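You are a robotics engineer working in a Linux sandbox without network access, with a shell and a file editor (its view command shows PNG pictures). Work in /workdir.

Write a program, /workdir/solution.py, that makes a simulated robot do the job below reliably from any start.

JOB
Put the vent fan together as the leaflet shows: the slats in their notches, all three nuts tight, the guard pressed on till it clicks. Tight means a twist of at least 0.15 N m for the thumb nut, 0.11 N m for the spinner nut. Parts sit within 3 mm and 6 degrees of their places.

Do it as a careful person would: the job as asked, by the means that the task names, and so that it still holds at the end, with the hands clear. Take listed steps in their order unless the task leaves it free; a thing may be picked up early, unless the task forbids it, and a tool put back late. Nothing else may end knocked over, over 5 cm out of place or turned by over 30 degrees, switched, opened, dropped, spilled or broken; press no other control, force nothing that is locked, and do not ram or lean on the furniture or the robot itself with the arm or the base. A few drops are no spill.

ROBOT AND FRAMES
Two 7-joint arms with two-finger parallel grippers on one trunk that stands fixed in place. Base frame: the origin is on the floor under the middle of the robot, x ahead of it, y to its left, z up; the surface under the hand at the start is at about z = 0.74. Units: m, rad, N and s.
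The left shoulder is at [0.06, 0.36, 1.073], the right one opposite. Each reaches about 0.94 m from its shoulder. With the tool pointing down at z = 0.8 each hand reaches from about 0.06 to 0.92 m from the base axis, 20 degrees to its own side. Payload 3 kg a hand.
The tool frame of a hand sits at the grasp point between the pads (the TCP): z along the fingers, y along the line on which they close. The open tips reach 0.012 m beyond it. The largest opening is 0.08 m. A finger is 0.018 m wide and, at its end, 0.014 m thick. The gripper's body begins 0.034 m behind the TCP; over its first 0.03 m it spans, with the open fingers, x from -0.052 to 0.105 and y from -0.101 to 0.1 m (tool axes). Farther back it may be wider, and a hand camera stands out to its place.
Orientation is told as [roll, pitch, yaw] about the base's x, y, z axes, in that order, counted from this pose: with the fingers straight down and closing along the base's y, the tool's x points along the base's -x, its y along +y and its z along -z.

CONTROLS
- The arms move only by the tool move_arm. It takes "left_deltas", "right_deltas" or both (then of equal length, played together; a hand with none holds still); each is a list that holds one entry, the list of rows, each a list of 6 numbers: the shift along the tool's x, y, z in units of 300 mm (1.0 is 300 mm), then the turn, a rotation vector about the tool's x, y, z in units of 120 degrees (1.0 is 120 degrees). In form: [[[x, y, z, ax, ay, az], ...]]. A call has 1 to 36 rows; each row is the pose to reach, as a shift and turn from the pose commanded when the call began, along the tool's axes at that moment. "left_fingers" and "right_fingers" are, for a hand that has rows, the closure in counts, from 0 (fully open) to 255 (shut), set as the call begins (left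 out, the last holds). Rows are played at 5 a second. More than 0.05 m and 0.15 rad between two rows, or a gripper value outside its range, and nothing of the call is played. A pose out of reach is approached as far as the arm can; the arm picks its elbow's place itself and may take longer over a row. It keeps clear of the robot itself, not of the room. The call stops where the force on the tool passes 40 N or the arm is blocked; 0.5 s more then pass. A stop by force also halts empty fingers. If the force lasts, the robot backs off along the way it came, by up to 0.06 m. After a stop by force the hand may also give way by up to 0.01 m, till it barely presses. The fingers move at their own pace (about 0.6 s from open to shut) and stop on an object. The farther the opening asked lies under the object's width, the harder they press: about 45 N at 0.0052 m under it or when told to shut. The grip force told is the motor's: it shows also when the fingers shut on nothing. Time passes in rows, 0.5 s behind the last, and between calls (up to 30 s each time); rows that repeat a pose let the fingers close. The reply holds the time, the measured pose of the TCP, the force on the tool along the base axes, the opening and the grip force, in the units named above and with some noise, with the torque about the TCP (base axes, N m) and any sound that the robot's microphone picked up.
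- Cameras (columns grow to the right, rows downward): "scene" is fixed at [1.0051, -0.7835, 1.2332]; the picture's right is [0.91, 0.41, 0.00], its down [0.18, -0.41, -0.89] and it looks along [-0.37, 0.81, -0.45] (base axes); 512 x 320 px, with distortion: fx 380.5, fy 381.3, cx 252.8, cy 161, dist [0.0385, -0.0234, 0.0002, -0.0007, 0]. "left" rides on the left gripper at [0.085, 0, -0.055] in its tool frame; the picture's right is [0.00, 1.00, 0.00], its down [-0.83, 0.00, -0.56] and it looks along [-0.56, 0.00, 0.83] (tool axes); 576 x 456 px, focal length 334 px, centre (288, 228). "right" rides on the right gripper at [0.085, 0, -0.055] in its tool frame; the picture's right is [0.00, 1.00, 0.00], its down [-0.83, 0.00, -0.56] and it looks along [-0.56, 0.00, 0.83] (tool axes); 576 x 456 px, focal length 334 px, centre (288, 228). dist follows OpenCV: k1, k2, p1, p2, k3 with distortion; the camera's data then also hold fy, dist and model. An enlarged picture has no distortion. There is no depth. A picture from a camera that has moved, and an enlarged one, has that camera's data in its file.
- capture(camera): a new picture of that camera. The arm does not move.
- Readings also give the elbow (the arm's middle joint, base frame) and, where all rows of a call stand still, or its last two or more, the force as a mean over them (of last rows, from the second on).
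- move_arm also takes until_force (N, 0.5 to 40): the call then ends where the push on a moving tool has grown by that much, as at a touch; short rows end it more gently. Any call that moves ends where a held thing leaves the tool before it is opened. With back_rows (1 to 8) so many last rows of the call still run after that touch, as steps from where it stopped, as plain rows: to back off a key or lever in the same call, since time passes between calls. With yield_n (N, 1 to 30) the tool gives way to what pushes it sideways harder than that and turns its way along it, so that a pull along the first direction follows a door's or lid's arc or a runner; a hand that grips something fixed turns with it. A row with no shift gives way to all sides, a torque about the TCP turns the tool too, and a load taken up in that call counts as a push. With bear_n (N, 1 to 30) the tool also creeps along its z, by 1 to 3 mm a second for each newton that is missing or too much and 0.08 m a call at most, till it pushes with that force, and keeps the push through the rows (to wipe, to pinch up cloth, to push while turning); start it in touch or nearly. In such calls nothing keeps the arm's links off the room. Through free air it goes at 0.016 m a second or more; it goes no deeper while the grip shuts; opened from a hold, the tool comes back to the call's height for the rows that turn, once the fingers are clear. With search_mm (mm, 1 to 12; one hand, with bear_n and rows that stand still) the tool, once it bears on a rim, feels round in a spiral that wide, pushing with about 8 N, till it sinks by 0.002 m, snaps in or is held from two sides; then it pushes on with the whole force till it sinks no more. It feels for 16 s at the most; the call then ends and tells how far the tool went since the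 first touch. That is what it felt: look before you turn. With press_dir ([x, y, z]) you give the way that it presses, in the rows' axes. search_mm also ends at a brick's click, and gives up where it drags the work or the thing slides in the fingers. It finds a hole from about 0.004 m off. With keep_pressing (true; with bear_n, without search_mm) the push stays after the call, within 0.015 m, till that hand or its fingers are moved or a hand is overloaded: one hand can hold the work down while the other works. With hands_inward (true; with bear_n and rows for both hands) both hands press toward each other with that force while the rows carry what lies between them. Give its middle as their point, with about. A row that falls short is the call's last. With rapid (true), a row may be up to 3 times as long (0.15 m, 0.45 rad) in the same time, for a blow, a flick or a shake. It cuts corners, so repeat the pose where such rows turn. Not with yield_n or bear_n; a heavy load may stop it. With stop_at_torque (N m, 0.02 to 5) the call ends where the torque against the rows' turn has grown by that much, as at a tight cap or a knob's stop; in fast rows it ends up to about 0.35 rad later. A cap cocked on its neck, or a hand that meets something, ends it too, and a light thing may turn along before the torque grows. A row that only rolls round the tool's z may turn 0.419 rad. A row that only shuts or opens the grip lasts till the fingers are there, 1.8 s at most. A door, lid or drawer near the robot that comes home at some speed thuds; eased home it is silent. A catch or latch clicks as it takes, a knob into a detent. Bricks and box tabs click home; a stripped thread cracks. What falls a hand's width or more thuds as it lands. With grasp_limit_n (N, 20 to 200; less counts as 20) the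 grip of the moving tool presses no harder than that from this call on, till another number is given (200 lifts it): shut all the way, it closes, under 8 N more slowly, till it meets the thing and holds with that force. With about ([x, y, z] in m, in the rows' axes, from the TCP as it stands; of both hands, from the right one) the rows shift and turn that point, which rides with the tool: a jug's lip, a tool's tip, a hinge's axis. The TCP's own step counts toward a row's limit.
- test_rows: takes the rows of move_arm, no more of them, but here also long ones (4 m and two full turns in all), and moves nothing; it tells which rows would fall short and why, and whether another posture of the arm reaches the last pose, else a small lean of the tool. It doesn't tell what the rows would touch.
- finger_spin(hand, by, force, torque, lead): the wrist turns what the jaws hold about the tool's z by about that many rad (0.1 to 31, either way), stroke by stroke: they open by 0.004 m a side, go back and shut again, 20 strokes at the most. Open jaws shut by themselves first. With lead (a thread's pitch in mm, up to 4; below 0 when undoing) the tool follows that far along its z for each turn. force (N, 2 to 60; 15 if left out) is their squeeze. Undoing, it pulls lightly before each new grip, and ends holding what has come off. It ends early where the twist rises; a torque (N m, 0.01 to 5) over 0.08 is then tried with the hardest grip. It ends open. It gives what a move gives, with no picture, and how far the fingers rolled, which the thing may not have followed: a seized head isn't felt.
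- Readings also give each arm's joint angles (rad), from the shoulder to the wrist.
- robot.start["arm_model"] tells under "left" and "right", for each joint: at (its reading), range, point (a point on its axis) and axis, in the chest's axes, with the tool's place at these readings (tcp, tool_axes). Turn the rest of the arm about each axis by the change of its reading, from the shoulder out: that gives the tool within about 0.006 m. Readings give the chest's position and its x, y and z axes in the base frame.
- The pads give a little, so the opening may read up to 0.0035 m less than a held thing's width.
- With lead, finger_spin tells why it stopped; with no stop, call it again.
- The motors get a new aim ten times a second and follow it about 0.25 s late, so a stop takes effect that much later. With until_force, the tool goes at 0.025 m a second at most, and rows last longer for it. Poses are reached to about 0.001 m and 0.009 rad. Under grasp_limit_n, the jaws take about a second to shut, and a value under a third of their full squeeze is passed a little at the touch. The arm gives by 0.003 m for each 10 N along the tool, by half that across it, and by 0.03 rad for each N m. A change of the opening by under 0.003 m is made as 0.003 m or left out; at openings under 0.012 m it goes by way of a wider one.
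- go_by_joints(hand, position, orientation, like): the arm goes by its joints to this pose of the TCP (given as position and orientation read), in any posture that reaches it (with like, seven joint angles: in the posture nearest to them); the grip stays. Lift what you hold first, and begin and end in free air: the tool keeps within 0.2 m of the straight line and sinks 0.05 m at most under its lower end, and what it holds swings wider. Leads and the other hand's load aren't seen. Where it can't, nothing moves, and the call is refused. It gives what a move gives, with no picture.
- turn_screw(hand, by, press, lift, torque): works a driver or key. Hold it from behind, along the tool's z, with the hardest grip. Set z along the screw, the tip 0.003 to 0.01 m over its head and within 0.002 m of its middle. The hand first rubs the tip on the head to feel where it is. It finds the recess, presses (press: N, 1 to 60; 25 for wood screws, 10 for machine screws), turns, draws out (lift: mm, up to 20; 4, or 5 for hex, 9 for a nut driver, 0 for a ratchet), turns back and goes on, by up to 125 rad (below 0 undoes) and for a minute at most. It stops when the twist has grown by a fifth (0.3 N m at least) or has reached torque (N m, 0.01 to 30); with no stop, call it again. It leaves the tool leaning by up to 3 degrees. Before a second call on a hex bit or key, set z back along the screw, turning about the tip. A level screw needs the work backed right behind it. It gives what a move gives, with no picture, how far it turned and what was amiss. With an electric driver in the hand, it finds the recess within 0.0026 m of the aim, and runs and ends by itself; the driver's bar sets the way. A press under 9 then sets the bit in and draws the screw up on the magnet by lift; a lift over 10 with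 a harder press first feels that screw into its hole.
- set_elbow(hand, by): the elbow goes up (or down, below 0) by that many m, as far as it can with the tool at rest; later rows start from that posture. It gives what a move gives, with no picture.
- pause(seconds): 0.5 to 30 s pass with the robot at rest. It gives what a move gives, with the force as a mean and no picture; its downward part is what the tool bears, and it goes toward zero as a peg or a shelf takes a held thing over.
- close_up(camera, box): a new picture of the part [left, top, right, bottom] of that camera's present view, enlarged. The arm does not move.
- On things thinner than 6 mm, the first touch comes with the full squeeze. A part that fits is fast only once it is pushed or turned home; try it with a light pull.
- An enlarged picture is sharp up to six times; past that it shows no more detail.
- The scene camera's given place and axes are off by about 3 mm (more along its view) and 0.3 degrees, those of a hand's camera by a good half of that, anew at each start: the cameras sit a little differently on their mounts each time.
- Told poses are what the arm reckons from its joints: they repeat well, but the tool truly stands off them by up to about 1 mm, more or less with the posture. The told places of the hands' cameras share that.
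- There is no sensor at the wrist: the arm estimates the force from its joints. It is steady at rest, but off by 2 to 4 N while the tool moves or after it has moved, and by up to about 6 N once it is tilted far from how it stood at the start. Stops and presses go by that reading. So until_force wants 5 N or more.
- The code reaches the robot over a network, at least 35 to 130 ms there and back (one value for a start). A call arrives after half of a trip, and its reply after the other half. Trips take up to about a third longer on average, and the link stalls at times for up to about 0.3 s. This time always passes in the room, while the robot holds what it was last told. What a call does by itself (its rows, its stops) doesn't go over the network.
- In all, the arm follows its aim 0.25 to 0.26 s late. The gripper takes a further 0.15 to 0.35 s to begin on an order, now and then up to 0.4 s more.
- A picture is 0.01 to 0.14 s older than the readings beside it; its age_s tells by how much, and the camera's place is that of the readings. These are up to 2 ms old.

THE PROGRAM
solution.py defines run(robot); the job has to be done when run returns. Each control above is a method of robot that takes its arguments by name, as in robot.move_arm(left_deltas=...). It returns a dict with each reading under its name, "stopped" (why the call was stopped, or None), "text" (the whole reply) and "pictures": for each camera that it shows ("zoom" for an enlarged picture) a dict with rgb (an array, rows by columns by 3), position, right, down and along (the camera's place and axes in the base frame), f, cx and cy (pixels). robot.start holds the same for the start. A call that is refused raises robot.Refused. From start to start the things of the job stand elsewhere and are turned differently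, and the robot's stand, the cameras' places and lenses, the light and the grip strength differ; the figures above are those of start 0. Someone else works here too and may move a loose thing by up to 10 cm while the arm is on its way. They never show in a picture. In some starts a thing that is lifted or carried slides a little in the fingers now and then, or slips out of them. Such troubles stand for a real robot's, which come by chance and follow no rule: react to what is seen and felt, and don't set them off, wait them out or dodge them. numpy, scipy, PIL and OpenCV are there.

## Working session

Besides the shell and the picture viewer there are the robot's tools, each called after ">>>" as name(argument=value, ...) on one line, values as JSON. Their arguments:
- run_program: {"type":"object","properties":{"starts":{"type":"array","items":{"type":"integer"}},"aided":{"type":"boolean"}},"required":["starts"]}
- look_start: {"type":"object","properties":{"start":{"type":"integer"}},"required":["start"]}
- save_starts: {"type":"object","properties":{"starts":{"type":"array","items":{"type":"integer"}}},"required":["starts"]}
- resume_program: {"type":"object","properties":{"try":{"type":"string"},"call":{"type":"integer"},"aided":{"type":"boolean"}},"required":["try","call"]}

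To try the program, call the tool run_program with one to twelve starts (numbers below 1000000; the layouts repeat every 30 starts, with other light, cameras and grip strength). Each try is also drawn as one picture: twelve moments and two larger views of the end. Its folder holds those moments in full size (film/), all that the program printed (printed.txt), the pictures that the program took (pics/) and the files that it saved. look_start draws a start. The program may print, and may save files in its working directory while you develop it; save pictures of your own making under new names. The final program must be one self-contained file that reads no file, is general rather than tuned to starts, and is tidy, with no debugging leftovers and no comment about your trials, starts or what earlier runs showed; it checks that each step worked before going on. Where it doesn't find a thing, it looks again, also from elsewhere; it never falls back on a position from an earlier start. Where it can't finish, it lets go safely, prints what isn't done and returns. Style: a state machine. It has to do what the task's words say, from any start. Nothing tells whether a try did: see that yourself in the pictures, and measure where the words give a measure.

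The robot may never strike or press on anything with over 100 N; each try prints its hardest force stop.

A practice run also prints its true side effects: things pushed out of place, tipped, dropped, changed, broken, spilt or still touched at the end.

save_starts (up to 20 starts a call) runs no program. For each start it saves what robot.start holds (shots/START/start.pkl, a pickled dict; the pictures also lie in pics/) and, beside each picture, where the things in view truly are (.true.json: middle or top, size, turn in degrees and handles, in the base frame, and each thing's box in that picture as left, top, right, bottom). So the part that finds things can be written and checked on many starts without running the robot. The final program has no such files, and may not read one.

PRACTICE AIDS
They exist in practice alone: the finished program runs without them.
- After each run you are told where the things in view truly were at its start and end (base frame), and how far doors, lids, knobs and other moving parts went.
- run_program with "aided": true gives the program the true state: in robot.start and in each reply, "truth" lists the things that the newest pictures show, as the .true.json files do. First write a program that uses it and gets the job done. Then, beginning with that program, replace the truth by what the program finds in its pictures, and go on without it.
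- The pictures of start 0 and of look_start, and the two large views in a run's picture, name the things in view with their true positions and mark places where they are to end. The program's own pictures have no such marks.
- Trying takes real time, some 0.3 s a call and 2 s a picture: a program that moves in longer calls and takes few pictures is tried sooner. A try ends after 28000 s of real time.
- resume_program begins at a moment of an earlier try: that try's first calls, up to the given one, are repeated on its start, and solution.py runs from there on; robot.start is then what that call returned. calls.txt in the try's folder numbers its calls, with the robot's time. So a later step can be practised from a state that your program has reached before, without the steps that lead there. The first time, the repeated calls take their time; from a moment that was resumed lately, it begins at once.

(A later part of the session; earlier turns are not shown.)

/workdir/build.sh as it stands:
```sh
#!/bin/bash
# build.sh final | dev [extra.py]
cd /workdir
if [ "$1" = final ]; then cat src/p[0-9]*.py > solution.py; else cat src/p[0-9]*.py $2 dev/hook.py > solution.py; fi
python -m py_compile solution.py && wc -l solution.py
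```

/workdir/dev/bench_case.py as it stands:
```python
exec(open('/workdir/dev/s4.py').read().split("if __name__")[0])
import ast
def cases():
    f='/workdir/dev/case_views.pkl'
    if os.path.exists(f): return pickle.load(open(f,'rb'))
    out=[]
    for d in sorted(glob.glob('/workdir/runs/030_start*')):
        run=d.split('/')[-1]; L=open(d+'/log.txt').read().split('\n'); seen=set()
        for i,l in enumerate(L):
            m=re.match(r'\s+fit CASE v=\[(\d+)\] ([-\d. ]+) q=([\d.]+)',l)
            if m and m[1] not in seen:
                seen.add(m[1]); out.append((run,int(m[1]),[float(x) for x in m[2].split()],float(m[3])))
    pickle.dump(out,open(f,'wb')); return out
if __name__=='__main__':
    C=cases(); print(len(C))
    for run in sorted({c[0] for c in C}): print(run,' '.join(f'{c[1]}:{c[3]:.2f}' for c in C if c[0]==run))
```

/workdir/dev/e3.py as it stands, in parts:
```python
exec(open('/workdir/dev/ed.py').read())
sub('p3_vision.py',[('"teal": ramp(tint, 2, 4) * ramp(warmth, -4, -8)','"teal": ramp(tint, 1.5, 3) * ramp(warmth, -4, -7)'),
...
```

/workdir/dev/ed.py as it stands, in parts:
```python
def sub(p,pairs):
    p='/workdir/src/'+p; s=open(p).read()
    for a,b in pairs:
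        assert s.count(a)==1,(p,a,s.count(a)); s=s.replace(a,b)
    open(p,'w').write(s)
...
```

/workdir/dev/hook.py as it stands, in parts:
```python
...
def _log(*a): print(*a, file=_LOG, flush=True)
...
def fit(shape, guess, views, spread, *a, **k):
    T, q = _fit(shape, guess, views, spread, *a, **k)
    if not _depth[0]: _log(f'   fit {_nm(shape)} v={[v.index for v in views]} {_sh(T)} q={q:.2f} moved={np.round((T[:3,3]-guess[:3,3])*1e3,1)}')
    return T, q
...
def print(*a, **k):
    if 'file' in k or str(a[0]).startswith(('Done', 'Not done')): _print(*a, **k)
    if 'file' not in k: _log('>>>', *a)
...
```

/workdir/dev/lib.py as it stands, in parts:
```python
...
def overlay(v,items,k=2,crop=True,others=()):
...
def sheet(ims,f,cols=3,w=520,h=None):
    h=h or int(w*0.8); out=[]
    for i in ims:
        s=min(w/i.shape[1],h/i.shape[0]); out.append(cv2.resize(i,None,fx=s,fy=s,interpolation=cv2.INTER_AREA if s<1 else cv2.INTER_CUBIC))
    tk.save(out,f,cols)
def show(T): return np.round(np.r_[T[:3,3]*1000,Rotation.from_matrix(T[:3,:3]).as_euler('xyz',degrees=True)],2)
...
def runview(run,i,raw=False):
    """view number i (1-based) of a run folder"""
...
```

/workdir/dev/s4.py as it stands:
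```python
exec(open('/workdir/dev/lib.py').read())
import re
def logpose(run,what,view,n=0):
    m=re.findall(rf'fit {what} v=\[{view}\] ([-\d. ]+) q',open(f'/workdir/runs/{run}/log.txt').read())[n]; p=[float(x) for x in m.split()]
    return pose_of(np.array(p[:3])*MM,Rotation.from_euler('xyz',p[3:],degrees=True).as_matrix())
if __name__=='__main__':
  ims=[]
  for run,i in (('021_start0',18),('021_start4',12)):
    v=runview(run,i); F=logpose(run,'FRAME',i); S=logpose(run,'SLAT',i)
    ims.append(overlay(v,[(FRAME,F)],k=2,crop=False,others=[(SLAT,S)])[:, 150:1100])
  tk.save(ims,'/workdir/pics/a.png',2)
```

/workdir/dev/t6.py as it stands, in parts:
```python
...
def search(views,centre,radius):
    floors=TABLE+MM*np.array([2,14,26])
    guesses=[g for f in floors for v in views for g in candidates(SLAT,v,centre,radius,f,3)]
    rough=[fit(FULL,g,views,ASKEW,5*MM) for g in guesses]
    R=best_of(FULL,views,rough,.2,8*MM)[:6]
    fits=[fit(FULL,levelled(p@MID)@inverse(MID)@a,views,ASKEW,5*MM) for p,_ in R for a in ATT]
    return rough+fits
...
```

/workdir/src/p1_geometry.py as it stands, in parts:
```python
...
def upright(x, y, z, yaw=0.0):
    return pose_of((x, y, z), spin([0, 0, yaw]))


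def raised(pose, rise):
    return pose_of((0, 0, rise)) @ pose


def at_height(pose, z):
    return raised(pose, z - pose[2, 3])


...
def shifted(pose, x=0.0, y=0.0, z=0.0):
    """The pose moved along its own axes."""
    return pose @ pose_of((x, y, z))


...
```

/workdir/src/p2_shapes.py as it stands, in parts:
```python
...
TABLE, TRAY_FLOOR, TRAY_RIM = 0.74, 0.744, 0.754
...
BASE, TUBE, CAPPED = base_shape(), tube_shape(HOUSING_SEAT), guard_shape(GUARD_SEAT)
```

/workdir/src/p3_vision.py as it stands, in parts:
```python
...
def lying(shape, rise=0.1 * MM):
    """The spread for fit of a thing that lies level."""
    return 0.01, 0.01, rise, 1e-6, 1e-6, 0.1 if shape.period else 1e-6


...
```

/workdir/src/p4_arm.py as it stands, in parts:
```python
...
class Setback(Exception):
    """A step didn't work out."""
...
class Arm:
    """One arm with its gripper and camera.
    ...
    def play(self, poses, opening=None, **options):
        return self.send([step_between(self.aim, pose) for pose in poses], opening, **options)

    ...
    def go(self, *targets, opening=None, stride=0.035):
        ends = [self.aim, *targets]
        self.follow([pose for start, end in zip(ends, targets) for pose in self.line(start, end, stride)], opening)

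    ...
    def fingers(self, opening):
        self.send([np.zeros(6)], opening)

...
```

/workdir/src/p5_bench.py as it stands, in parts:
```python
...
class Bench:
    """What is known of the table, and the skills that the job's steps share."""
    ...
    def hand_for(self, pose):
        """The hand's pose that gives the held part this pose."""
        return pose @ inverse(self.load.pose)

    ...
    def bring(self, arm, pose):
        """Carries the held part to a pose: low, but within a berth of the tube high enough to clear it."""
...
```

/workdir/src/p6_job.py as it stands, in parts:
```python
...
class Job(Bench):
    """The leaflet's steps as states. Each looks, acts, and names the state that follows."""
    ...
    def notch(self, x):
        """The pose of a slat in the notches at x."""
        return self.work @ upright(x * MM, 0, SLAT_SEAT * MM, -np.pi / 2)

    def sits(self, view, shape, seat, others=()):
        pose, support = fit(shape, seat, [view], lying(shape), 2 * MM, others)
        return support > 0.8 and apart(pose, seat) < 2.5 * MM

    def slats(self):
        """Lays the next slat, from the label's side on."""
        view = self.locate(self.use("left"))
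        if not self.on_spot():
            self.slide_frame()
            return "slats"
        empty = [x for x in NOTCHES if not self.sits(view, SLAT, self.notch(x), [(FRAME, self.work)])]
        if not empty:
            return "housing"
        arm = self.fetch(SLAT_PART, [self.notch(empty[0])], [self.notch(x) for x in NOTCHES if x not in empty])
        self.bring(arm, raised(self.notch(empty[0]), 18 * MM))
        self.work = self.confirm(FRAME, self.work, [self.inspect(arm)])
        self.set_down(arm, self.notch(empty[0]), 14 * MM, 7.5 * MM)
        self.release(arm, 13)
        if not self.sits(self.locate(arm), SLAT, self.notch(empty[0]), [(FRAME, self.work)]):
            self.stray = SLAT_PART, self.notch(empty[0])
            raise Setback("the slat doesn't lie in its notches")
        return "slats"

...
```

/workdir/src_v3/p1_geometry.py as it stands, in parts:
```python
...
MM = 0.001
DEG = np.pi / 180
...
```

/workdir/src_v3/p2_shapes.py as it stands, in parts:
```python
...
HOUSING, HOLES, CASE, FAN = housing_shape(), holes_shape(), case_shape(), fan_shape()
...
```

```bash
cd /workdir && timeout 550 python dev/t3.py; echo; ./build.sh dev
```

```text
30 96/80:10 97/81:10 99/90:10 97/90:10 88/92:10 99/81:10 100/81:10 97/82:10 97/81:10 96/82:10 99/78:10 98/64:10 G0.93 92/72:10 
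31 98/94:10 98/95:10 f96/92:10 98/94:10 76/92:10 97/89:10 98/88:10 98/86:10 99/85:10 93/87:10 91/85:10 92/85:10 G0.91 90/88:10 
33 98/88:10 98/89:10 99/94:10 99/91:10 90/92:10 99/89:10 f99/78:10 98/86:10 100/89:10 99/84:10 99/96:9 99/93:10 G0.94 93/82:10 
36 98/83:8 98/84:8 99/80:8 99/87:7 76/93:10 98/80:8 99/78:8 100/85:9 100/88:9 100/79:8 99/76:9 99/93:9 G0.92 93/83:10 
39 96/91:10 95/94:10 96/94:10 97/97:10 79/92:10 95/88:10 98/88:10 99/96:10 98/87:10 99/89:10 97/86:10 99/86:10 G0.95 91/79:10 
40 99/90:10 99/93:10 99/88:10 99/90:10 84/99:10 99/90:10 99/86:10 99/89:10 100/91:10 99/89:10 99/95:10 99/97:10 G0.95 93/87:10 
41 98/94:10 98/95:10 99/86:10 97/92:10 97/98:10 f90/97:10 98/90:10 89/94:10 98/91:10 90/92:10 99/86:10 100/83:10 96/99:10 f95/97:10 98/85:10 91/100:10 99/73:10 98/82:10 98/86:10 97/84:10 98/78:10 99/88:10 99/88:10 
42 99/82:10 99/83:10 100/85:10 100/92:10 92/99:10 99/89:10 99/91:10 99/88:10 96/88:10 97/93:10 99/91:10 99/96:10 96/71:10 G0.89 96/71:10 G0.87 97/70:10 G0.89 FAILf54/28:10 
43 99/91:10 97/95:10 98/94:10 100/95:10 86/99:10 99/96:10 99/96:10 99/97:10 97/98:10 99/96:10 99/86:10 96/94:10 G0.95 86/73:10 
44 99/90:10 99/91:10 98/95:10 99/92:10 94/93:10 99/95:10 99/92:10 98/98:10 99/97:10 99/92:10 97/93:10 96/95:10 G0.89 87/83:10 
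62 97/95:10 98/92:10 98/94:10 98/92:10 81/93:10 98/88:10 98/92:10 100/95:10 99/91:10 97/87:10 98/98:10 99/99:10 G0.93 92/84:10 
1477 solution.py
```

```bash
cd /workdir && tail -12 runs/030_start42/log.txt | cut -c1-220; cat > /tmp/a.py <<'E'
exec(open('/workdir/dev/s4.py').read().split("if __name__")[0])
import re
L=open('/workdir/runs/030_start42/log.txt').read()
ims=[]
for m in re.findall(r'fit FAN v=\[(\d+)\] ([-\d. ]+) q=([\d.]+)',L):
    print(m); v=runview('030_start42',int(m[0])); p=[float(x) for x in m[1].split()]
    T=upright(p[0]*MM,p[1]*MM,TABLE,p[5]*DEG); U,q=fit(CAPPED,T,[v],lying(CAPPED,1*MM)); print(show(U),q)
    ims.append(overlay(v,[(CAPPED,U)],k=3))
sheet(ims[:3],'/workdir/pics/a.png',3,520)
E
python /tmp/a.py
```

```text
      TRUTH spinner nut [0.704, -0.044, 0.827] 157.0 0 [0.818, 0.836]
      TRUTH finger guard [0.704, -0.044, 0.835] 90.0 0 [0.814, 0.856]
#786 move_a L t=1085.7 n=1  p=[704.6, -44.0, 858.2] o=[-0.2, -0.5, 0.1] F=[3.2, -0.9, 3.6] Tz=-0.03 j=[0.59, 0.922, -0.045] w=1480 op=30.8 g=38.7 
#787 move_a L t=1087.3 n=1 {'left_fingers': 112} p=[704.5, -44.0, 858.1] o=[-0.2, -0.5, 0.1] F=[0.2, 0.5, -1.1] Tz=-0.02 j=[0.59, 0.922, -0.045] w=1484 op=44.6 g=0.0 
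== finish
#788 move_a L t=1088.8 n=5  p=[653.0, -41.9, 976.5] o=[0.2, 0.4, 0.0] F=[-0.5, -1.0, -0.6] Tz=-0.09 j=[0.627, 0.618, -0.04] w=1485 op=44.6 g=0.0 
#789 PIC 97 {'camera': 'left'}
   fit FAN v=[97] 704.7 -43.7 739.8 -0.0 0.0 122.1 q=0.79 moved=[ 0.8 -1.3  0.6]
   find FAN v=97 [704.6 -43.7 740.0 -0.0 -0.0 31.1 q=0.72]
   fit FAN v=[97] 704.7 -43.7 739.9 -0.0 -0.0 32.1 q=0.78 moved=[ 0.1 -0.  -0.1]
#790 move_a L t=1093.4 n=15  p=[601.9, 420.9, 1029.3] o=[-0.1, 0.3, -0.3] F=[-0.4, -1.2, -0.6] Tz=0.03 j=[0.176, 0.042, -0.29] w=1489 op=44.6 g=0.1 
>>> Done.
('97', '704.7 -43.7 739.8 -0.0 0.0 122.1', '0.79')
[704.51 -43.63 740.04  -0.     0.   122.1 ] 0.9039208316782464
('97', '704.7 -43.7 739.9 -0.0 -0.0 32.1', '0.78')
[704.51 -43.63 740.03  -0.    -0.    32.1 ] 0.9082695407332363
```

View /workdir/pics/a.png

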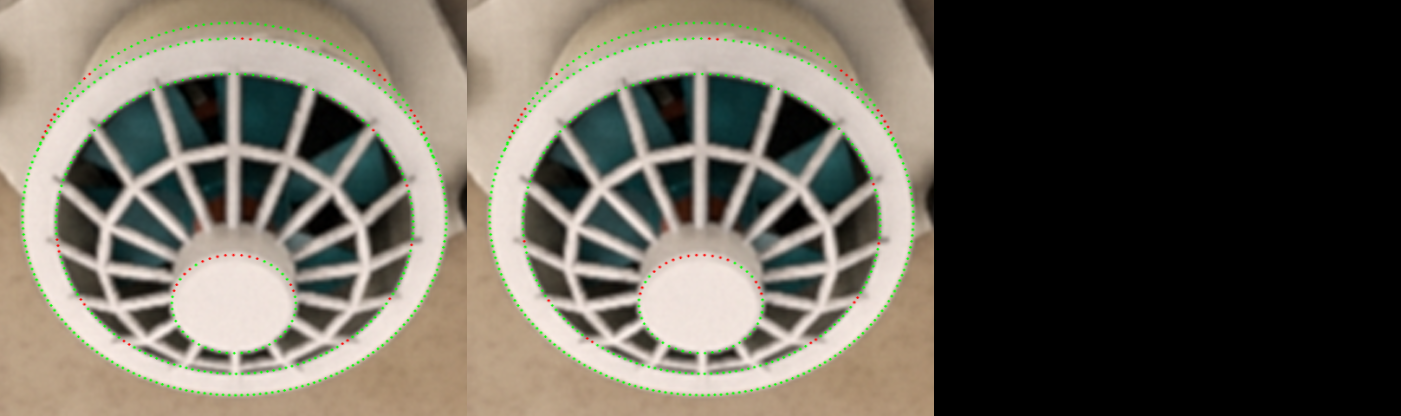

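```bash
cd /workdir && cat dev/ed.py && cat > /tmp/e.py <<'E'
exec(open('/workdir/dev/ed.py').read())
sub('/workdir/src/p6_job.py',[
('''    def sits(self, view, shape, seat, others=()):''','''    def feed(self, arm, x):
        """Carries the held slat over the notches at x: from the tray's front just over the frame, end-on past the studs."""
        middle, goal = (raised(self.notch(place), 16 * MM) for place in (0, x))
        if self.home[0, 3] < self.work[0, 3] + 0.1:
            return self.bring(arm, goal)
        way = [self.hand_for(pose) for pose in (shifted(middle, x=-0.15), middle, goal)]
        arm.go(at_height(arm.aim, way[0][2, 3]), *way, stride=0.02)

    def sits(self, view, shape, seat, others=()):'''),
('''        self.bring(arm, raised(self.notch(empty[0]), 18 * MM))
''','''        self.feed(arm, empty[0])
'''),
])
E
python /tmp/e.py; cat > dev/drop.py <<'E'


# ---- drop injection
PATIENCE = 40
_DROP = {'rng': None, 'armed': False, 'now': False, 'p': 0.6, 'kinds': ['slat'], 'stop': 'housing'}
_fetch, _bring, _feed, _follow = Bench.fetch, Bench.bring, Job.feed, Arm.follow
def _f(self, part, *a, **k):
    if _DROP['rng'] is None: _DROP['rng'] = np.random.default_rng(int(self.link.robot.start['pictures']['scene']['rgb'].sum()))
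    r = _fetch(self, part, *a, **k); _DROP['armed'] = _DROP['rng'].random() < _DROP['p'] and (not _DROP['kinds'] or part.name in _DROP['kinds']); _DROP['part'] = part.name; return r
def _arm():
    _DROP['now'], _DROP['armed'] = _DROP['armed'] or _DROP['now'], False
def _b(self, *a):
    _arm(); return _bring(self, *a)
def _fe(self, *a):
    _arm(); return _feed(self, *a)
def _fo(self, poses, opening=None):
    if not _DROP['now']: return _follow(self, poses, opening)
    _DROP['now'] = False
    k = int(_DROP['rng'].integers(1, len(poses)))
    _follow(self, poses[:k]); self.play(poses[k:k + 3], self.opening + 0.01); self.fingers(0)
    _log('DROPPED', _DROP['part'], k, len(poses))
    raise Setback('drop')
Bench.fetch, Bench.bring, Job.feed, Arm.follow = _f, _b, _fe, _fo
if _DROP['stop']: setattr(Job, _DROP['stop'], lambda self: print('Done: stop'))
E
./build.sh dev dev/drop.py
```

```text
def sub(p,pairs):
    p='/workdir/src/'+p; s=open(p).read()
    for a,b in pairs:
        assert s.count(a)==1,(p,a,s.count(a)); s=s.replace(a,b)
    open(p,'w').write(s)
def between(p,a,b,new):
    p='/workdir/src/'+p; s=open(p).read(); i=s.index(a); j=s.index(b,i) if b else len(s)
    open(p,'w').write(s[:i]+new+s[j:])
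1501 solution.pyTraceback (most recent call last):
  File "/tmp/e.py", line 2, in <module>
    sub('/workdir/src/p6_job.py',[
    ~~~^^^^^^^^^^^^^^^^^^^^^^^^^^^
    ('''    def sits(self, view, shape, seat, others=()):''','''    def feed(self, arm, x):
    ^^^^^^^^^^^^^^^^^^^^^^^^^^^^^^^^^^^^^^^^^^^^^^^^^^^^^^^^^^^^^^^^^^^^^^^^^^^^^^^^^^^^^^^
    ...<10 lines>...
    '''),
    ^^^^^
    ])
    ^^
  File "<string>", line 2, in sub
FileNotFoundError: [Errno 2] No such file or directory: '/workdir/src//workdir/src/p6_job.py'
```

```bash
cd /workdir && sed -i "s#sub('/workdir/src/p6_job.py'#sub('p6_job.py'#" /tmp/e.py && python /tmp/e.py && ./build.sh dev dev/drop.py
```

```text
1509 solution.py
```

>>> run_program(starts=[60,61,63,64,65,66,67,68], aided=true)

```text
start 60: the program ran to its end; ended at 1483 s after 845 calls; force stops 1, the hardest at 40 N; side effects: none; picture: runs/031_start60/film.png
truly, at the start (base frame, m): louvre frame middle [0.644, -0.014, 0.755], turned 90.0 degrees; louvre slat middle [0.711, 0.174, 0.749], turned -178.0 degrees; louvre slat middle [0.71, 0.229, 0.749], turned -178.0 degrees; louvre slat middle [0.708, 0.284, 0.749], turned -178.0 degrees; louvre slat middle [0.707, 0.339, 0.749], turned -178.0 degrees; motor housing middle [0.592, -0.295, 0.78], turned 90.0 degrees; fan wheel middle [0.559, 0.321, 0.755], turned 92.0 degrees; thumb nut middle [0.725, -0.37, 0.752], turned 90.0 degrees; thumb nut middle [0.725, -0.3, 0.752], turned 90.0 degrees; spinner nut middle [0.725, -0.225, 0.753], turned 90.0 degrees; finger guard middle [0.563, 0.193, 0.765], turned 92.0 degrees; fan leaflet middle [0.372, -0.037, 0.873], turned 89.0 degrees; slat tray middle [0.641, 0.255, 0.747], turned 92.0 degrees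; fan housing tray middle [0.64, -0.295, 0.747], turned 90.0 degrees
truly, at the end (base frame, m): louvre frame middle [0.605, -0.027, 0.755], turned 45.0 degrees; louvre slat middle [0.772, 0.241, 0.758], turned 159.0 degrees; louvre slat middle [0.614, -0.038, 0.751], turned 45.0 degrees; louvre slat middle [0.769, 0.233, 0.756], turned 158.0 degrees; louvre slat middle [0.635, -0.056, 0.751], turned 45.0 degrees; motor housing middle [0.59, -0.323, 0.78], turned 95.0 degrees; fan wheel middle [0.567, 0.32, 0.755], turned 92.0 degrees; thumb nut middle [0.729, -0.386, 0.752], turned 95.0 degrees; thumb nut middle [0.722, -0.317, 0.752], turned 95.0 degrees; spinner nut middle [0.716, -0.242, 0.753], turned 95.0 degrees; finger guard middle [0.571, 0.192, 0.765], turned 92.0 degrees; slat tray middle [0.649, 0.255, 0.747], turned 92.0 degrees; fan housing tray middle [0.637, -0.32, 0.747], turned 95.0 degrees
Not done: slats, housing, thumb_nut, wheel, spinner, guard, finish

start 61: the program ran to its end; ended at 1154 s after 676 calls; force stops 0; side effects: none; picture: runs/031_start61/film.png
truly, at the start (base frame, m): louvre frame middle [0.667, 0.037, 0.755], turned 96.0 degrees; louvre slat middle [0.758, 0.202, 0.749], turned 180.0 degrees; louvre slat middle [0.758, 0.257, 0.749], turned 180.0 degrees; louvre slat middle [0.758, 0.312, 0.749], turned 180.0 degrees; louvre slat middle [0.758, 0.367, 0.749], turned 180.0 degrees; motor housing middle [0.642, -0.245, 0.78], turned 90.0 degrees; fan wheel middle [0.61, 0.353, 0.755], turned 90.0 degrees; thumb nut middle [0.775, -0.32, 0.752], turned 90.0 degrees; thumb nut middle [0.775, -0.25, 0.752], turned 90.0 degrees; spinner nut middle [0.775, -0.175, 0.753], turned 90.0 degrees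; finger guard middle [0.61, 0.225, 0.765], turned 90.0 degrees; fan leaflet middle [0.428, 0.026, 0.873], turned 90.0 degrees; fan housing tray middle [0.69, -0.245, 0.747], turned 90.0 degrees; slat tray middle [0.69, 0.285, 0.747], turned 90.0 degrees
truly, at the end (base frame, m): louvre frame middle [0.658, 0.026, 0.755], turned 46.0 degrees; louvre slat middle [0.683, 0.037, 0.761], turned 47.0 degrees; louvre slat middle [0.668, 0.017, 0.751], turned 46.0 degrees; louvre slat middle [0.648, 0.037, 0.751], turned 46.0 degrees; louvre slat middle [0.638, 0.107, 0.769], turned 91.0 degrees; motor housing middle [0.642, -0.245, 0.78], turned 90.0 degrees; fan wheel middle [0.61, 0.353, 0.755], turned 90.0 degrees; thumb nut middle [0.775, -0.32, 0.752], turned 90.0 degrees; thumb nut middle [0.775, -0.25, 0.752], turned 90.0 degrees; spinner nut middle [0.775, -0.175, 0.753], turned 90.0 degrees; finger guard middle [0.61, 0.225, 0.765], turned 90.0 degrees; fan leaflet middle [0.428, 0.026, 0.873], turned 90.0 degrees; fan housing tray middle [0.69, -0.245, 0.747], turned 90.0 degrees; slat tray middle [0.69, 0.285, 0.747], turned 90.0 degrees
Not done: slats, housing, thumb_nut, wheel, spinner, guard, finish

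start 63: the program ran to its end; ended at 332 s after 193 calls; force stops 0; side effects: none; picture: runs/031_start63/film.png
truly, at the start (base frame, m): louvre frame middle [0.536, -0.001, 0.755], turned -5.0 degrees; louvre slat middle [0.664, 0.211, 0.749], turned 178.0 degrees; louvre slat middle [0.666, 0.266, 0.749], turned 178.0 degrees; louvre slat middle [0.667, 0.321, 0.749], turned 178.0 degrees; louvre slat middle [0.669, 0.376, 0.749], turned 178.0 degrees; motor housing middle [0.533, -0.255, 0.78], turned 93.0 degrees; fan wheel middle [0.52, 0.365, 0.755], turned 88.0 degrees; thumb nut middle [0.669, -0.323, 0.752], turned 93.0 degrees; thumb nut middle [0.666, -0.253, 0.752], turned 93.0 degrees; spinner nut middle [0.662, -0.178, 0.753], turned 93.0 degrees; finger guard middle [0.517, 0.237, 0.765], turned 88.0 degrees; fan leaflet middle [0.315, 0.056, 0.873], turned 90.0 degrees; slat tray middle [0.598, 0.295, 0.747], turned 88.0 degrees; fan housing tray middle [0.581, -0.253, 0.747], turned 93.0 degrees
truly, at the end (base frame, m): louvre frame middle [0.545, 0.022, 0.755], turned 45.0 degrees; louvre slat middle [0.574, -0.007, 0.751], turned 45.0 degrees; louvre slat middle [0.554, 0.013, 0.751], turned 45.0 degrees; louvre slat middle [0.535, 0.033, 0.751], turned 45.0 degrees; louvre slat middle [0.515, 0.052, 0.751], turned 45.0 degrees; motor housing middle [0.533, -0.255, 0.78], turned 93.0 degrees; fan wheel middle [0.521, 0.365, 0.755], turned 89.0 degrees; thumb nut middle [0.669, -0.323, 0.752], turned 93.0 degrees; thumb nut middle [0.666, -0.253, 0.752], turned 93.0 degrees; spinner nut middle [0.662, -0.178, 0.753], turned 93.0 degrees; finger guard middle [0.518, 0.237, 0.765], turned 89.0 degrees; fan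 leaflet middle [0.315, 0.056, 0.873], turned 90.0 degrees; fan housing tray middle [0.581, -0.253, 0.747], turned 93.0 degrees; slat tray middle [0.6, 0.295, 0.747], turned 89.0 degrees
Done: stop

start 64: the program ran to its end; ended at 910 s after 529 calls; force stops 0; side effects: none; picture: runs/031_start64/film.png
truly, at the start (base frame, m): louvre frame middle [0.592, -0.058, 0.755], turned 102.0 degrees; louvre slat middle [0.662, 0.115, 0.749], turned 178.0 degrees; louvre slat middle [0.664, 0.17, 0.749], turned 178.0 degrees; louvre slat middle [0.666, 0.225, 0.749], turned 178.0 degrees; louvre slat middle [0.668, 0.28, 0.749], turned 178.0 degrees; motor housing middle [0.532, -0.378, 0.78], turned 92.0 degrees; fan wheel middle [0.519, 0.271, 0.755], turned 88.0 degrees; thumb nut middle [0.668, -0.447, 0.752], turned 92.0 degrees; thumb nut middle [0.665, -0.378, 0.752], turned 92.0 degrees; spinner nut middle [0.662, -0.303, 0.753], turned 92.0 degrees; finger guard middle [0.515, 0.143, 0.765], turned 88.0 degrees; slat tray middle [0.597, 0.2, 0.747], turned 88.0 degrees; fan housing tray middle [0.58, -0.376, 0.747], turned 92.0 degrees; fan leaflet middle [0.318, -0.09, 0.873], turned 91.0 degrees
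truly, at the end (base frame, m): louvre frame middle [0.551, -0.089, 0.755], turned 45.0 degrees; louvre slat middle [0.581, -0.118, 0.751], turned 45.0 degrees; louvre slat middle [0.561, -0.098, 0.751], turned 45.0 degrees; louvre slat middle [0.54, -0.078, 0.751], turned 45.0 degrees; louvre slat middle [0.521, -0.059, 0.751], turned 45.0 degrees; motor housing middle [0.532, -0.378, 0.78], turned 92.0 degrees; fan wheel middle [0.519, 0.271, 0.755], turned 88.0 degrees; thumb nut middle [0.668, -0.447, 0.752], turned 92.0 degrees; thumb nut middle [0.665, -0.378, 0.752], turned 92.0 degrees; spinner nut middle [0.662, -0.303, 0.753], turned 92.0 degrees; finger guard middle [0.515, 0.143, 0.765], turned 88.0 degrees; fan leaflet middle [0.318, -0.09, 0.873], turned 91.0 degrees; fan housing tray middle [0.58, -0.376, 0.747], turned 92.0 degrees; slat tray middle [0.597, 0.2, 0.747], turned 88.0 degrees
Done: stop

start 65: the program ran to its end; ended at 302 s after 183 calls; force stops 0; side effects: none; picture: runs/031_start65/film.png
truly, at the start (base frame, m): louvre frame middle [0.646, 0.097, 0.755], turned 94.0 degrees; louvre slat middle [0.733, 0.261, 0.749], turned -176.0 degrees; louvre slat middle [0.729, 0.316, 0.749], turned -176.0 degrees; louvre slat middle [0.725, 0.371, 0.749], turned -176.0 degrees; louvre slat middle [0.721, 0.425, 0.749], turned -176.0 degrees; motor housing middle [0.582, -0.199, 0.78], turned 90.0 degrees; fan wheel middle [0.575, 0.4, 0.755], turned 94.0 degrees; thumb nut middle [0.716, -0.274, 0.752], turned 90.0 degrees; thumb nut middle [0.715, -0.204, 0.752], turned 90.0 degrees; spinner nut middle [0.715, -0.129, 0.753], turned 90.0 degrees; finger guard middle [0.584, 0.273, 0.765], turned 94.0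 degrees; fan leaflet middle [0.374, 0.038, 0.873], turned 90.0 degrees; fan housing tray middle [0.63, -0.199, 0.747], turned 90.0 degrees; slat tray middle [0.66, 0.338, 0.747], turned 94.0 degrees
truly, at the end (base frame, m): louvre frame middle [0.609, 0.058, 0.755], turned 45.0 degrees; louvre slat middle [0.637, 0.028, 0.751], turned 45.0 degrees; louvre slat middle [0.618, 0.049, 0.751], turned 45.0 degrees; louvre slat middle [0.598, 0.068, 0.751], turned 45.0 degrees; louvre slat middle [0.579, 0.088, 0.751], turned 45.0 degrees; motor housing middle [0.582, -0.199, 0.78], turned 90.0 degrees; fan wheel middle [0.575, 0.4, 0.755], turned 94.0 degrees; thumb nut middle [0.716, -0.274, 0.752], turned 90.0 degrees; thumb nut middle [0.715, -0.204, 0.752], turned 90.0 degrees; spinner nut middle [0.715, -0.129, 0.753], turned 90.0 degrees; finger guard middle [0.584, 0.273, 0.765], turned 94.0 degrees; fan leaflet middle [0.374, 0.038, 0.873], turned 90.0 degrees; fan housing tray middle [0.63, -0.199, 0.747], turned 90.0 degrees; slat tray middle [0.66, 0.338, 0.747], turned 94.0 degrees
Done: stop

start 66: the program ran to its end; ended at 1319 s after 727 calls; force stops 0; side effects: none; picture: runs/031_start66/film.png
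truly, at the start (base frame, m): louvre frame middle [0.602, -0.059, 0.755], turned 95.0 degrees; louvre slat middle [0.658, 0.102, 0.749], turned 180.0 degrees; louvre slat middle [0.658, 0.157, 0.749], turned 180.0 degrees; louvre slat middle [0.658, 0.212, 0.749], turned 180.0 degrees; louvre slat middle [0.658, 0.267, 0.749], turned 180.0 degrees; motor housing middle [0.536, -0.352, 0.78], turned 89.0 degrees; fan wheel middle [0.51, 0.253, 0.755], turned 90.0 degrees; thumb nut middle [0.667, -0.43, 0.752], turned 89.0 degrees; thumb nut middle [0.669, -0.36, 0.752], turned 89.0 degrees; spinner nut middle [0.671, -0.285, 0.753], turned 89.0 degrees; finger guard middle [0.51, 0.125, 0.765], turned 90.0 degrees; slat tray middle [0.59, 0.185, 0.747], turned 90.0 degrees; fan leaflet middle [0.316, -0.191, 0.873], turned 88.0 degrees; fan housing tray middle [0.584, -0.353, 0.747], turned 89.0 degrees
truly, at the end (base frame, m): louvre frame middle [0.55, -0.087, 0.755], turned 44.0 degrees; louvre slat middle [0.673, 0.091, 0.749], turned -180.0 degrees; louvre slat middle [0.578, -0.116, 0.751], turned 45.0 degrees; louvre slat middle [0.559, -0.096, 0.751], turned 45.0 degrees; louvre slat middle [0.539, -0.076, 0.751], turned 44.0 degrees; motor housing middle [0.536, -0.352, 0.78], turned 89.0 degrees; fan wheel middle [0.522, 0.25, 0.755], turned 92.0 degrees; thumb nut middle [0.667, -0.43, 0.752], turned 89.0 degrees; thumb nut middle [0.669, -0.36, 0.752], turned 89.0 degrees; spinner nut middle [0.671, -0.285, 0.753], turned 89.0 degrees; finger guard middle [0.526, 0.122, 0.765], turned 92.0 degrees; slat tray middle [0.604, 0.184, 0.747], turned 92.0 degrees; fan housing tray middle [0.584, -0.353, 0.747], turned 89.0 degrees; fan leaflet middle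 [0.316, -0.191, 0.873], turned 88.0 degrees
Not done: slats, housing, thumb_nut, wheel, spinner, guard, finish

start 67: the program ran to its end; ended at 471 s after 263 calls; force stops 0; side effects: none; picture: runs/031_start67/film.png
truly, at the start (base frame, m): louvre frame middle [0.596, -0.011, 0.755], turned 93.0 degrees; louvre slat middle [0.674, 0.172, 0.749], turned -174.0 degrees; louvre slat middle [0.668, 0.226, 0.749], turned -174.0 degrees; louvre slat middle [0.661, 0.281, 0.749], turned -174.0 degrees; louvre slat middle [0.655, 0.336, 0.749], turned -174.0 degrees; motor housing middle [0.536, -0.306, 0.78], turned 87.0 degrees; fan wheel middle [0.51, 0.305, 0.755], turned 96.0 degrees; thumb nut middle [0.665, -0.388, 0.752], turned 87.0 degrees; thumb nut middle [0.668, -0.318, 0.752], turned 87.0 degrees; spinner nut middle [0.672, -0.243, 0.753], turned 87.0 degrees; finger guard middle [0.524, 0.178, 0.765], turned 96.0 degrees; slat tray middle [0.597, 0.246, 0.747], turned 96.0 degrees; fan housing tray middle [0.584, -0.309, 0.747], turned 87.0 degrees; fan leaflet middle [0.309, -0.045, 0.873], turned 90.0 degrees
truly, at the end (base frame, m): louvre frame middle [0.541, -0.038, 0.755], turned 45.0 degrees; louvre slat middle [0.57, -0.068, 0.751], turned 45.0 degrees; louvre slat middle [0.549, -0.047, 0.751], turned 45.0 degrees; louvre slat middle [0.531, -0.028, 0.751], turned 45.0 degrees; louvre slat middle [0.511, -0.008, 0.751], turned 45.0 degrees; motor housing middle [0.536, -0.306, 0.78], turned 87.0 degrees; fan wheel middle [0.512, 0.306, 0.755], turned 97.0 degrees; thumb nut middle [0.665, -0.388, 0.752], turned 87.0 degrees; thumb nut middle [0.668, -0.318, 0.752], turned 87.0 degrees; spinner nut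 middle [0.672, -0.243, 0.753], turned 87.0 degrees; finger guard middle [0.527, 0.179, 0.765], turned 97.0 degrees; fan leaflet middle [0.309, -0.045, 0.873], turned 90.0 degrees; fan housing tray middle [0.584, -0.309, 0.747], turned 87.0 degrees; slat tray middle [0.599, 0.248, 0.747], turned 97.0 degrees
Done: stop

start 68: the program ran to its end; ended at 481 s after 293 calls; force stops 0; side effects: none; picture: runs/031_start68/film.png
truly, at the start (base frame, m): louvre frame middle [0.643, -0.039, 0.755], turned -9.0 degrees; louvre slat middle [0.762, 0.164, 0.749], turned 178.0 degrees; louvre slat middle [0.764, 0.219, 0.749], turned 178.0 degrees; louvre slat middle [0.766, 0.274, 0.749], turned 178.0 degrees; louvre slat middle [0.768, 0.329, 0.749], turned 178.0 degrees; motor housing middle [0.642, -0.295, 0.78], turned 90.0 degrees; fan wheel middle [0.62, 0.321, 0.755], turned 88.0 degrees; thumb nut middle [0.775, -0.37, 0.752], turned 90.0 degrees; thumb nut middle [0.775, -0.3, 0.752], turned 90.0 degrees; spinner nut middle [0.775, -0.225, 0.753], turned 90.0 degrees; finger guard middle [0.615, 0.193, 0.765], turned 88.0 degrees; fan leaflet middle [0.418, -0.046, 0.873], turned 89.0 degrees; fan housing tray middle [0.69, -0.295, 0.747], turned 90.0 degrees; slat tray middle [0.697, 0.249, 0.747], turned 88.0 degrees
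truly, at the end (base frame, m): louvre frame middle [0.653, -0.026, 0.755], turned 45.0 degrees; louvre slat middle [0.683, -0.056, 0.751], turned 45.0 degrees; louvre slat middle [0.663, -0.036, 0.751], turned 45.0 degrees; louvre slat middle [0.643, -0.016, 0.751], turned 45.0 degrees; louvre slat middle [0.624, 0.004, 0.751], turned 45.0 degrees; motor housing middle [0.642, -0.295, 0.78], turned 90.0 degrees; fan wheel middle [0.62, 0.321, 0.755], turned 88.0 degrees; thumb nut middle [0.775, -0.37, 0.752], turned 90.0 degrees; thumb nut middle [0.775, -0.3, 0.752], turned 90.0 degrees; spinner nut middle [0.775, -0.225, 0.753], turned 90.0 degrees; finger guard middle [0.614, 0.193, 0.765], turned 88.0 degrees; fan leaflet middle [0.418, -0.046, 0.873], turned 89.0 degrees; fan housing tray middle [0.69, -0.295, 0.747], turned 90.0 degrees; slat tray middle [0.697, 0.249, 0.747], turned 88.0 degrees
Done: stop
```

```bash
cd /workdir && python dev/dig.py 031 | cut -c1-420
```

```text
031_start60 
  #37 DROP slat 25/30 [.636, -.011, .757] 47.0 11 [.74, .773] | 
  #118 DROP slat 20/30 [.714, .068, .745] 42.0 0 [.74, .749] | R: missed slat | 
  #168 DROP slat 5/21 [.714, .167, .749] 23.0 0 [.744, .753] | 
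  #204 DROP slat 18/21 [.616, -.027, .761] 45.0 0 [.755, .766] | 
  #240 DROP slat 2/21 [.716, .235, .749] 8.0 0 [.744, .753] | 
  #276 DROP slat 15/21 [.656, .013, .754] 45.0 8 [.74, .768] | slats: met work x3 | slats: met slat | 
  #340 DROP slat 12/30 [.719, .182, .756] 101.0 12 [.743, .77] | slats: met slat | slats: work isn't where it was | slats: met slat | slats: slat has moved | slats: met slat x2 | slats: work isn't where it was | slats: met slat | slats: slat has moved | slats: met slat | slats: left arm was stopped: force on tool passed its limit at 4 | slats: work isn't where it was | slats: met slat x2 | slats: slat has moved | sla
031_start61 
  #36 DROP slat 1/24 [.758, .202, .749] -18.0 0 [.744, .753] | 
  #72 DROP slat 9/24 [.739, .126, .754] 133.0 10 [.739, .768] | 
  #130 DROP slat 2/24 [.757, .258, .749] -18.0 0 [.744, .753] | 
  #210 DROP slat 19/24 [.651, .068, .756] 47.0 11 [.74, .772] | R: met slat x3 | 
  #280 DROP slat 18/24 [.644, .099, .769] 92.0 90 [.756, .782] | R: missed slat | R: met slat | 
  #341 DROP slat 9/23 [.769, .179, .755] 26.0 10 [.743, .767] | slats: no slat is in sight | R: slat has moved | R: met slat | R: slat has moved x3 | R: met slat | R: missed slat | R: slat has moved x2 | R: missed slat | R: slat has moved | R: met slat | R: slat has moved x4 | R: met slat | R: missed slat | R: slat has moved x2 | R: missed slat | R: slat has moved x6 | R: missed slat | 
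  #673 DROP slat 25/29 [.686, .035, .761] 47.0 0 [.755, .766] | Not done: slats, housing, thumb_nut, wheel, spinner, guard, fini
031_start63 slats: slat has moved | 
  #67 DROP slat 23/28 [.59, .055, .76] 45.0 15 [.74, .781] | 
  #104 DROP slat 13/28 [.669, .15, .756] 82.0 11 [.739, .773] | Done: stop
031_start64 
  #58 DROP slat 13/28 [.67, .056, .757] 84.0 11 [.74, .774] | 
  #94 DROP slat 1/28 [.665, .159, .749] 169.0 0 [.744, .753] | slats: slat has moved | 
  #139 DROP slat 14/28 [.67, .033, .754] 75.0 9 [.739, .768] | 
  #197 DROP slat 16/29 [.666, .034, .754] 53.0 9 [.739, .768] | 
  #235 DROP slat 25/29 [.557, -.08, .762] 39.0 33 [.744, .78] | 
  #273 DROP slat 7/29 [.672, .153, .749] 131.0 0 [.744, .753] | 
  #309 DROP slat 17/29 [.661, .019, .752] 46.0 7 [.739, .765] | 
  #347 DROP slat 18/29 [.661, .005, .745] 44.0 0 [.74, .749] | 
  #386 DROP slat 25/29 [.559, -.074, .76] 34.0 34 [.738, .782] | R: met slat x3 | 
  #462 DROP slat 3/29 [.673, .193, .749] 153.0 0 [.744, .753] | Done: stop
031_start65 
  #36 DROP slat 15/30 [.728, .179, .753] 72.0 9 [.739, .768] | 
  #72 DROP slat 15/30 [.731, .18, .754] 76.0 9 [.739, .768] | Done: stop
031_start66 
  #37 DROP slat 29/30 [.579, -.118, .751] 45.0 0 [.746, .755] | 
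  #75 DROP slat 15/30 [.67, .03, .755] 75.0 10 [.739, .77] | 
  #111 DROP slat 4/30 [.664, .087, .754] 161.0 5 [.743, .765] | 
  #147 DROP slat 4/30 [.667, .091, .754] 16.0 6 [.743, .765] | slats: met slat x2 | 
  #227 DROP slat 8/29 [.666, .143, .754] 129.0 5 [.743, .764] | slats: met slat | 
  #275 DROP slat 26/29 [.56, -.098, .751] 44.0 0 [.746, .755] | slats: met slat x32 | Not done: slats, housing, thumb_nut, wheel, spinner, guard, fini
031_start67 
  #36 DROP slat 7/30 [.672, .135, .758] 126.0 8 [.745, .771] | 
  #72 DROP slat 20/30 [.639, .049, .754] 43.0 8 [.74, .767] | 
  #132 DROP slat 18/30 [.657, .076, .752] 54.0 7 [.739, .765] | 
  #216 DROP slat 25/32 [.582, -.012, .761] 33.0 0 [.755, .766] | Done: stop
031_start68 
  #57 DROP slat 9/28 [.77, .156, .755] 122.0 6 [.743, .766] | 
  #93 DROP slat 5/28 [.768, .183, .749] 142.0 0 [.744, .753] | 
  #130 DROP slat 26/28 [.662, -.034, .756] 46.0 5 [.746, .766] | 
  #168 DROP slat 14/28 [.771, .103, .756] 72.0 11 [.739, .774] | 
  #248 DROP slat 12/30 [.774, .162, .755] 89.0 5 [.744, .766] | Done: stop
```

```bash
cd /workdir && python - <<'E'
import glob,re
for d in sorted(glob.glob('runs/0[23]*_start*')):
    try: L=open(d+'/log.txt').read().split('\n')
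    except: continue
    for i,l in enumerate(L):
        if l.startswith('>>>') and re.search("(slats|housing|thumb_nut|wheel|spinner|guard): the .* has moved",l):
            if any(x.startswith('DROPPED') for x in L[:i]) and d[-2:] not in ('64',): break
            T=[x.strip()[6:] for x in L[max(0,i-14):i] if 'TRUTH' in x]; F=[x.strip() for x in L[max(0,i-5):i] if ' fit ' in x]
            print(d[5:],l[4:],T,F[:1]); break
E
```

```text
021_start1 slats: the slat has moved ['louvre slat [0.724, 0.299, 0.749] -180.0 0 [0.744, 0.753]'] ['fit SLAT v=[33] 758.9 359.4 744.0 0.0 0.0 -0.2 q=1.00 moved=[-1.2  0.1  0. ]']
030_start42 thumb_nut: the thumb nut has moved ['thumb nut [0.804, -0.286, 0.752] 91.0 0 [0.744, 0.761]'] ['fit NUT v=[55] 822.5 -371.3 744.0 -0.0 0.0 -0.0 q=0.91 moved=[0.9 1.6 0. ]']
030_start62 slats: the slat has moved ['louvre slat [0.652, 0.268, 0.749] 158.0 0 [0.744, 0.753]'] ['fit SLAT v=[30] 669.5 349.2 744.0 0.0 0.0 -5.0 q=1.00 moved=[-0.4  0.2  0. ]']
031_start63 slats: the slat has moved ['louvre slat [0.678, 0.225, 0.749] 177.0 0 [0.744, 0.753]'] ['fit SLAT v=[18] 666.0 256.6 744.1 0.0 -0.0 -1.6 q=0.98 moved=[-0.  -0.   0.1]']
031_start64 slats: the slat has moved ['louvre slat [0.669, 0.11, 0.749] 174.0 0 [0.744, 0.753]'] ['fit SLAT v=[36] 664.5 158.7 744.1 0.0 -0.0 -2.0 q=1.00 moved=[-0.6  0.4  0.1]']
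```

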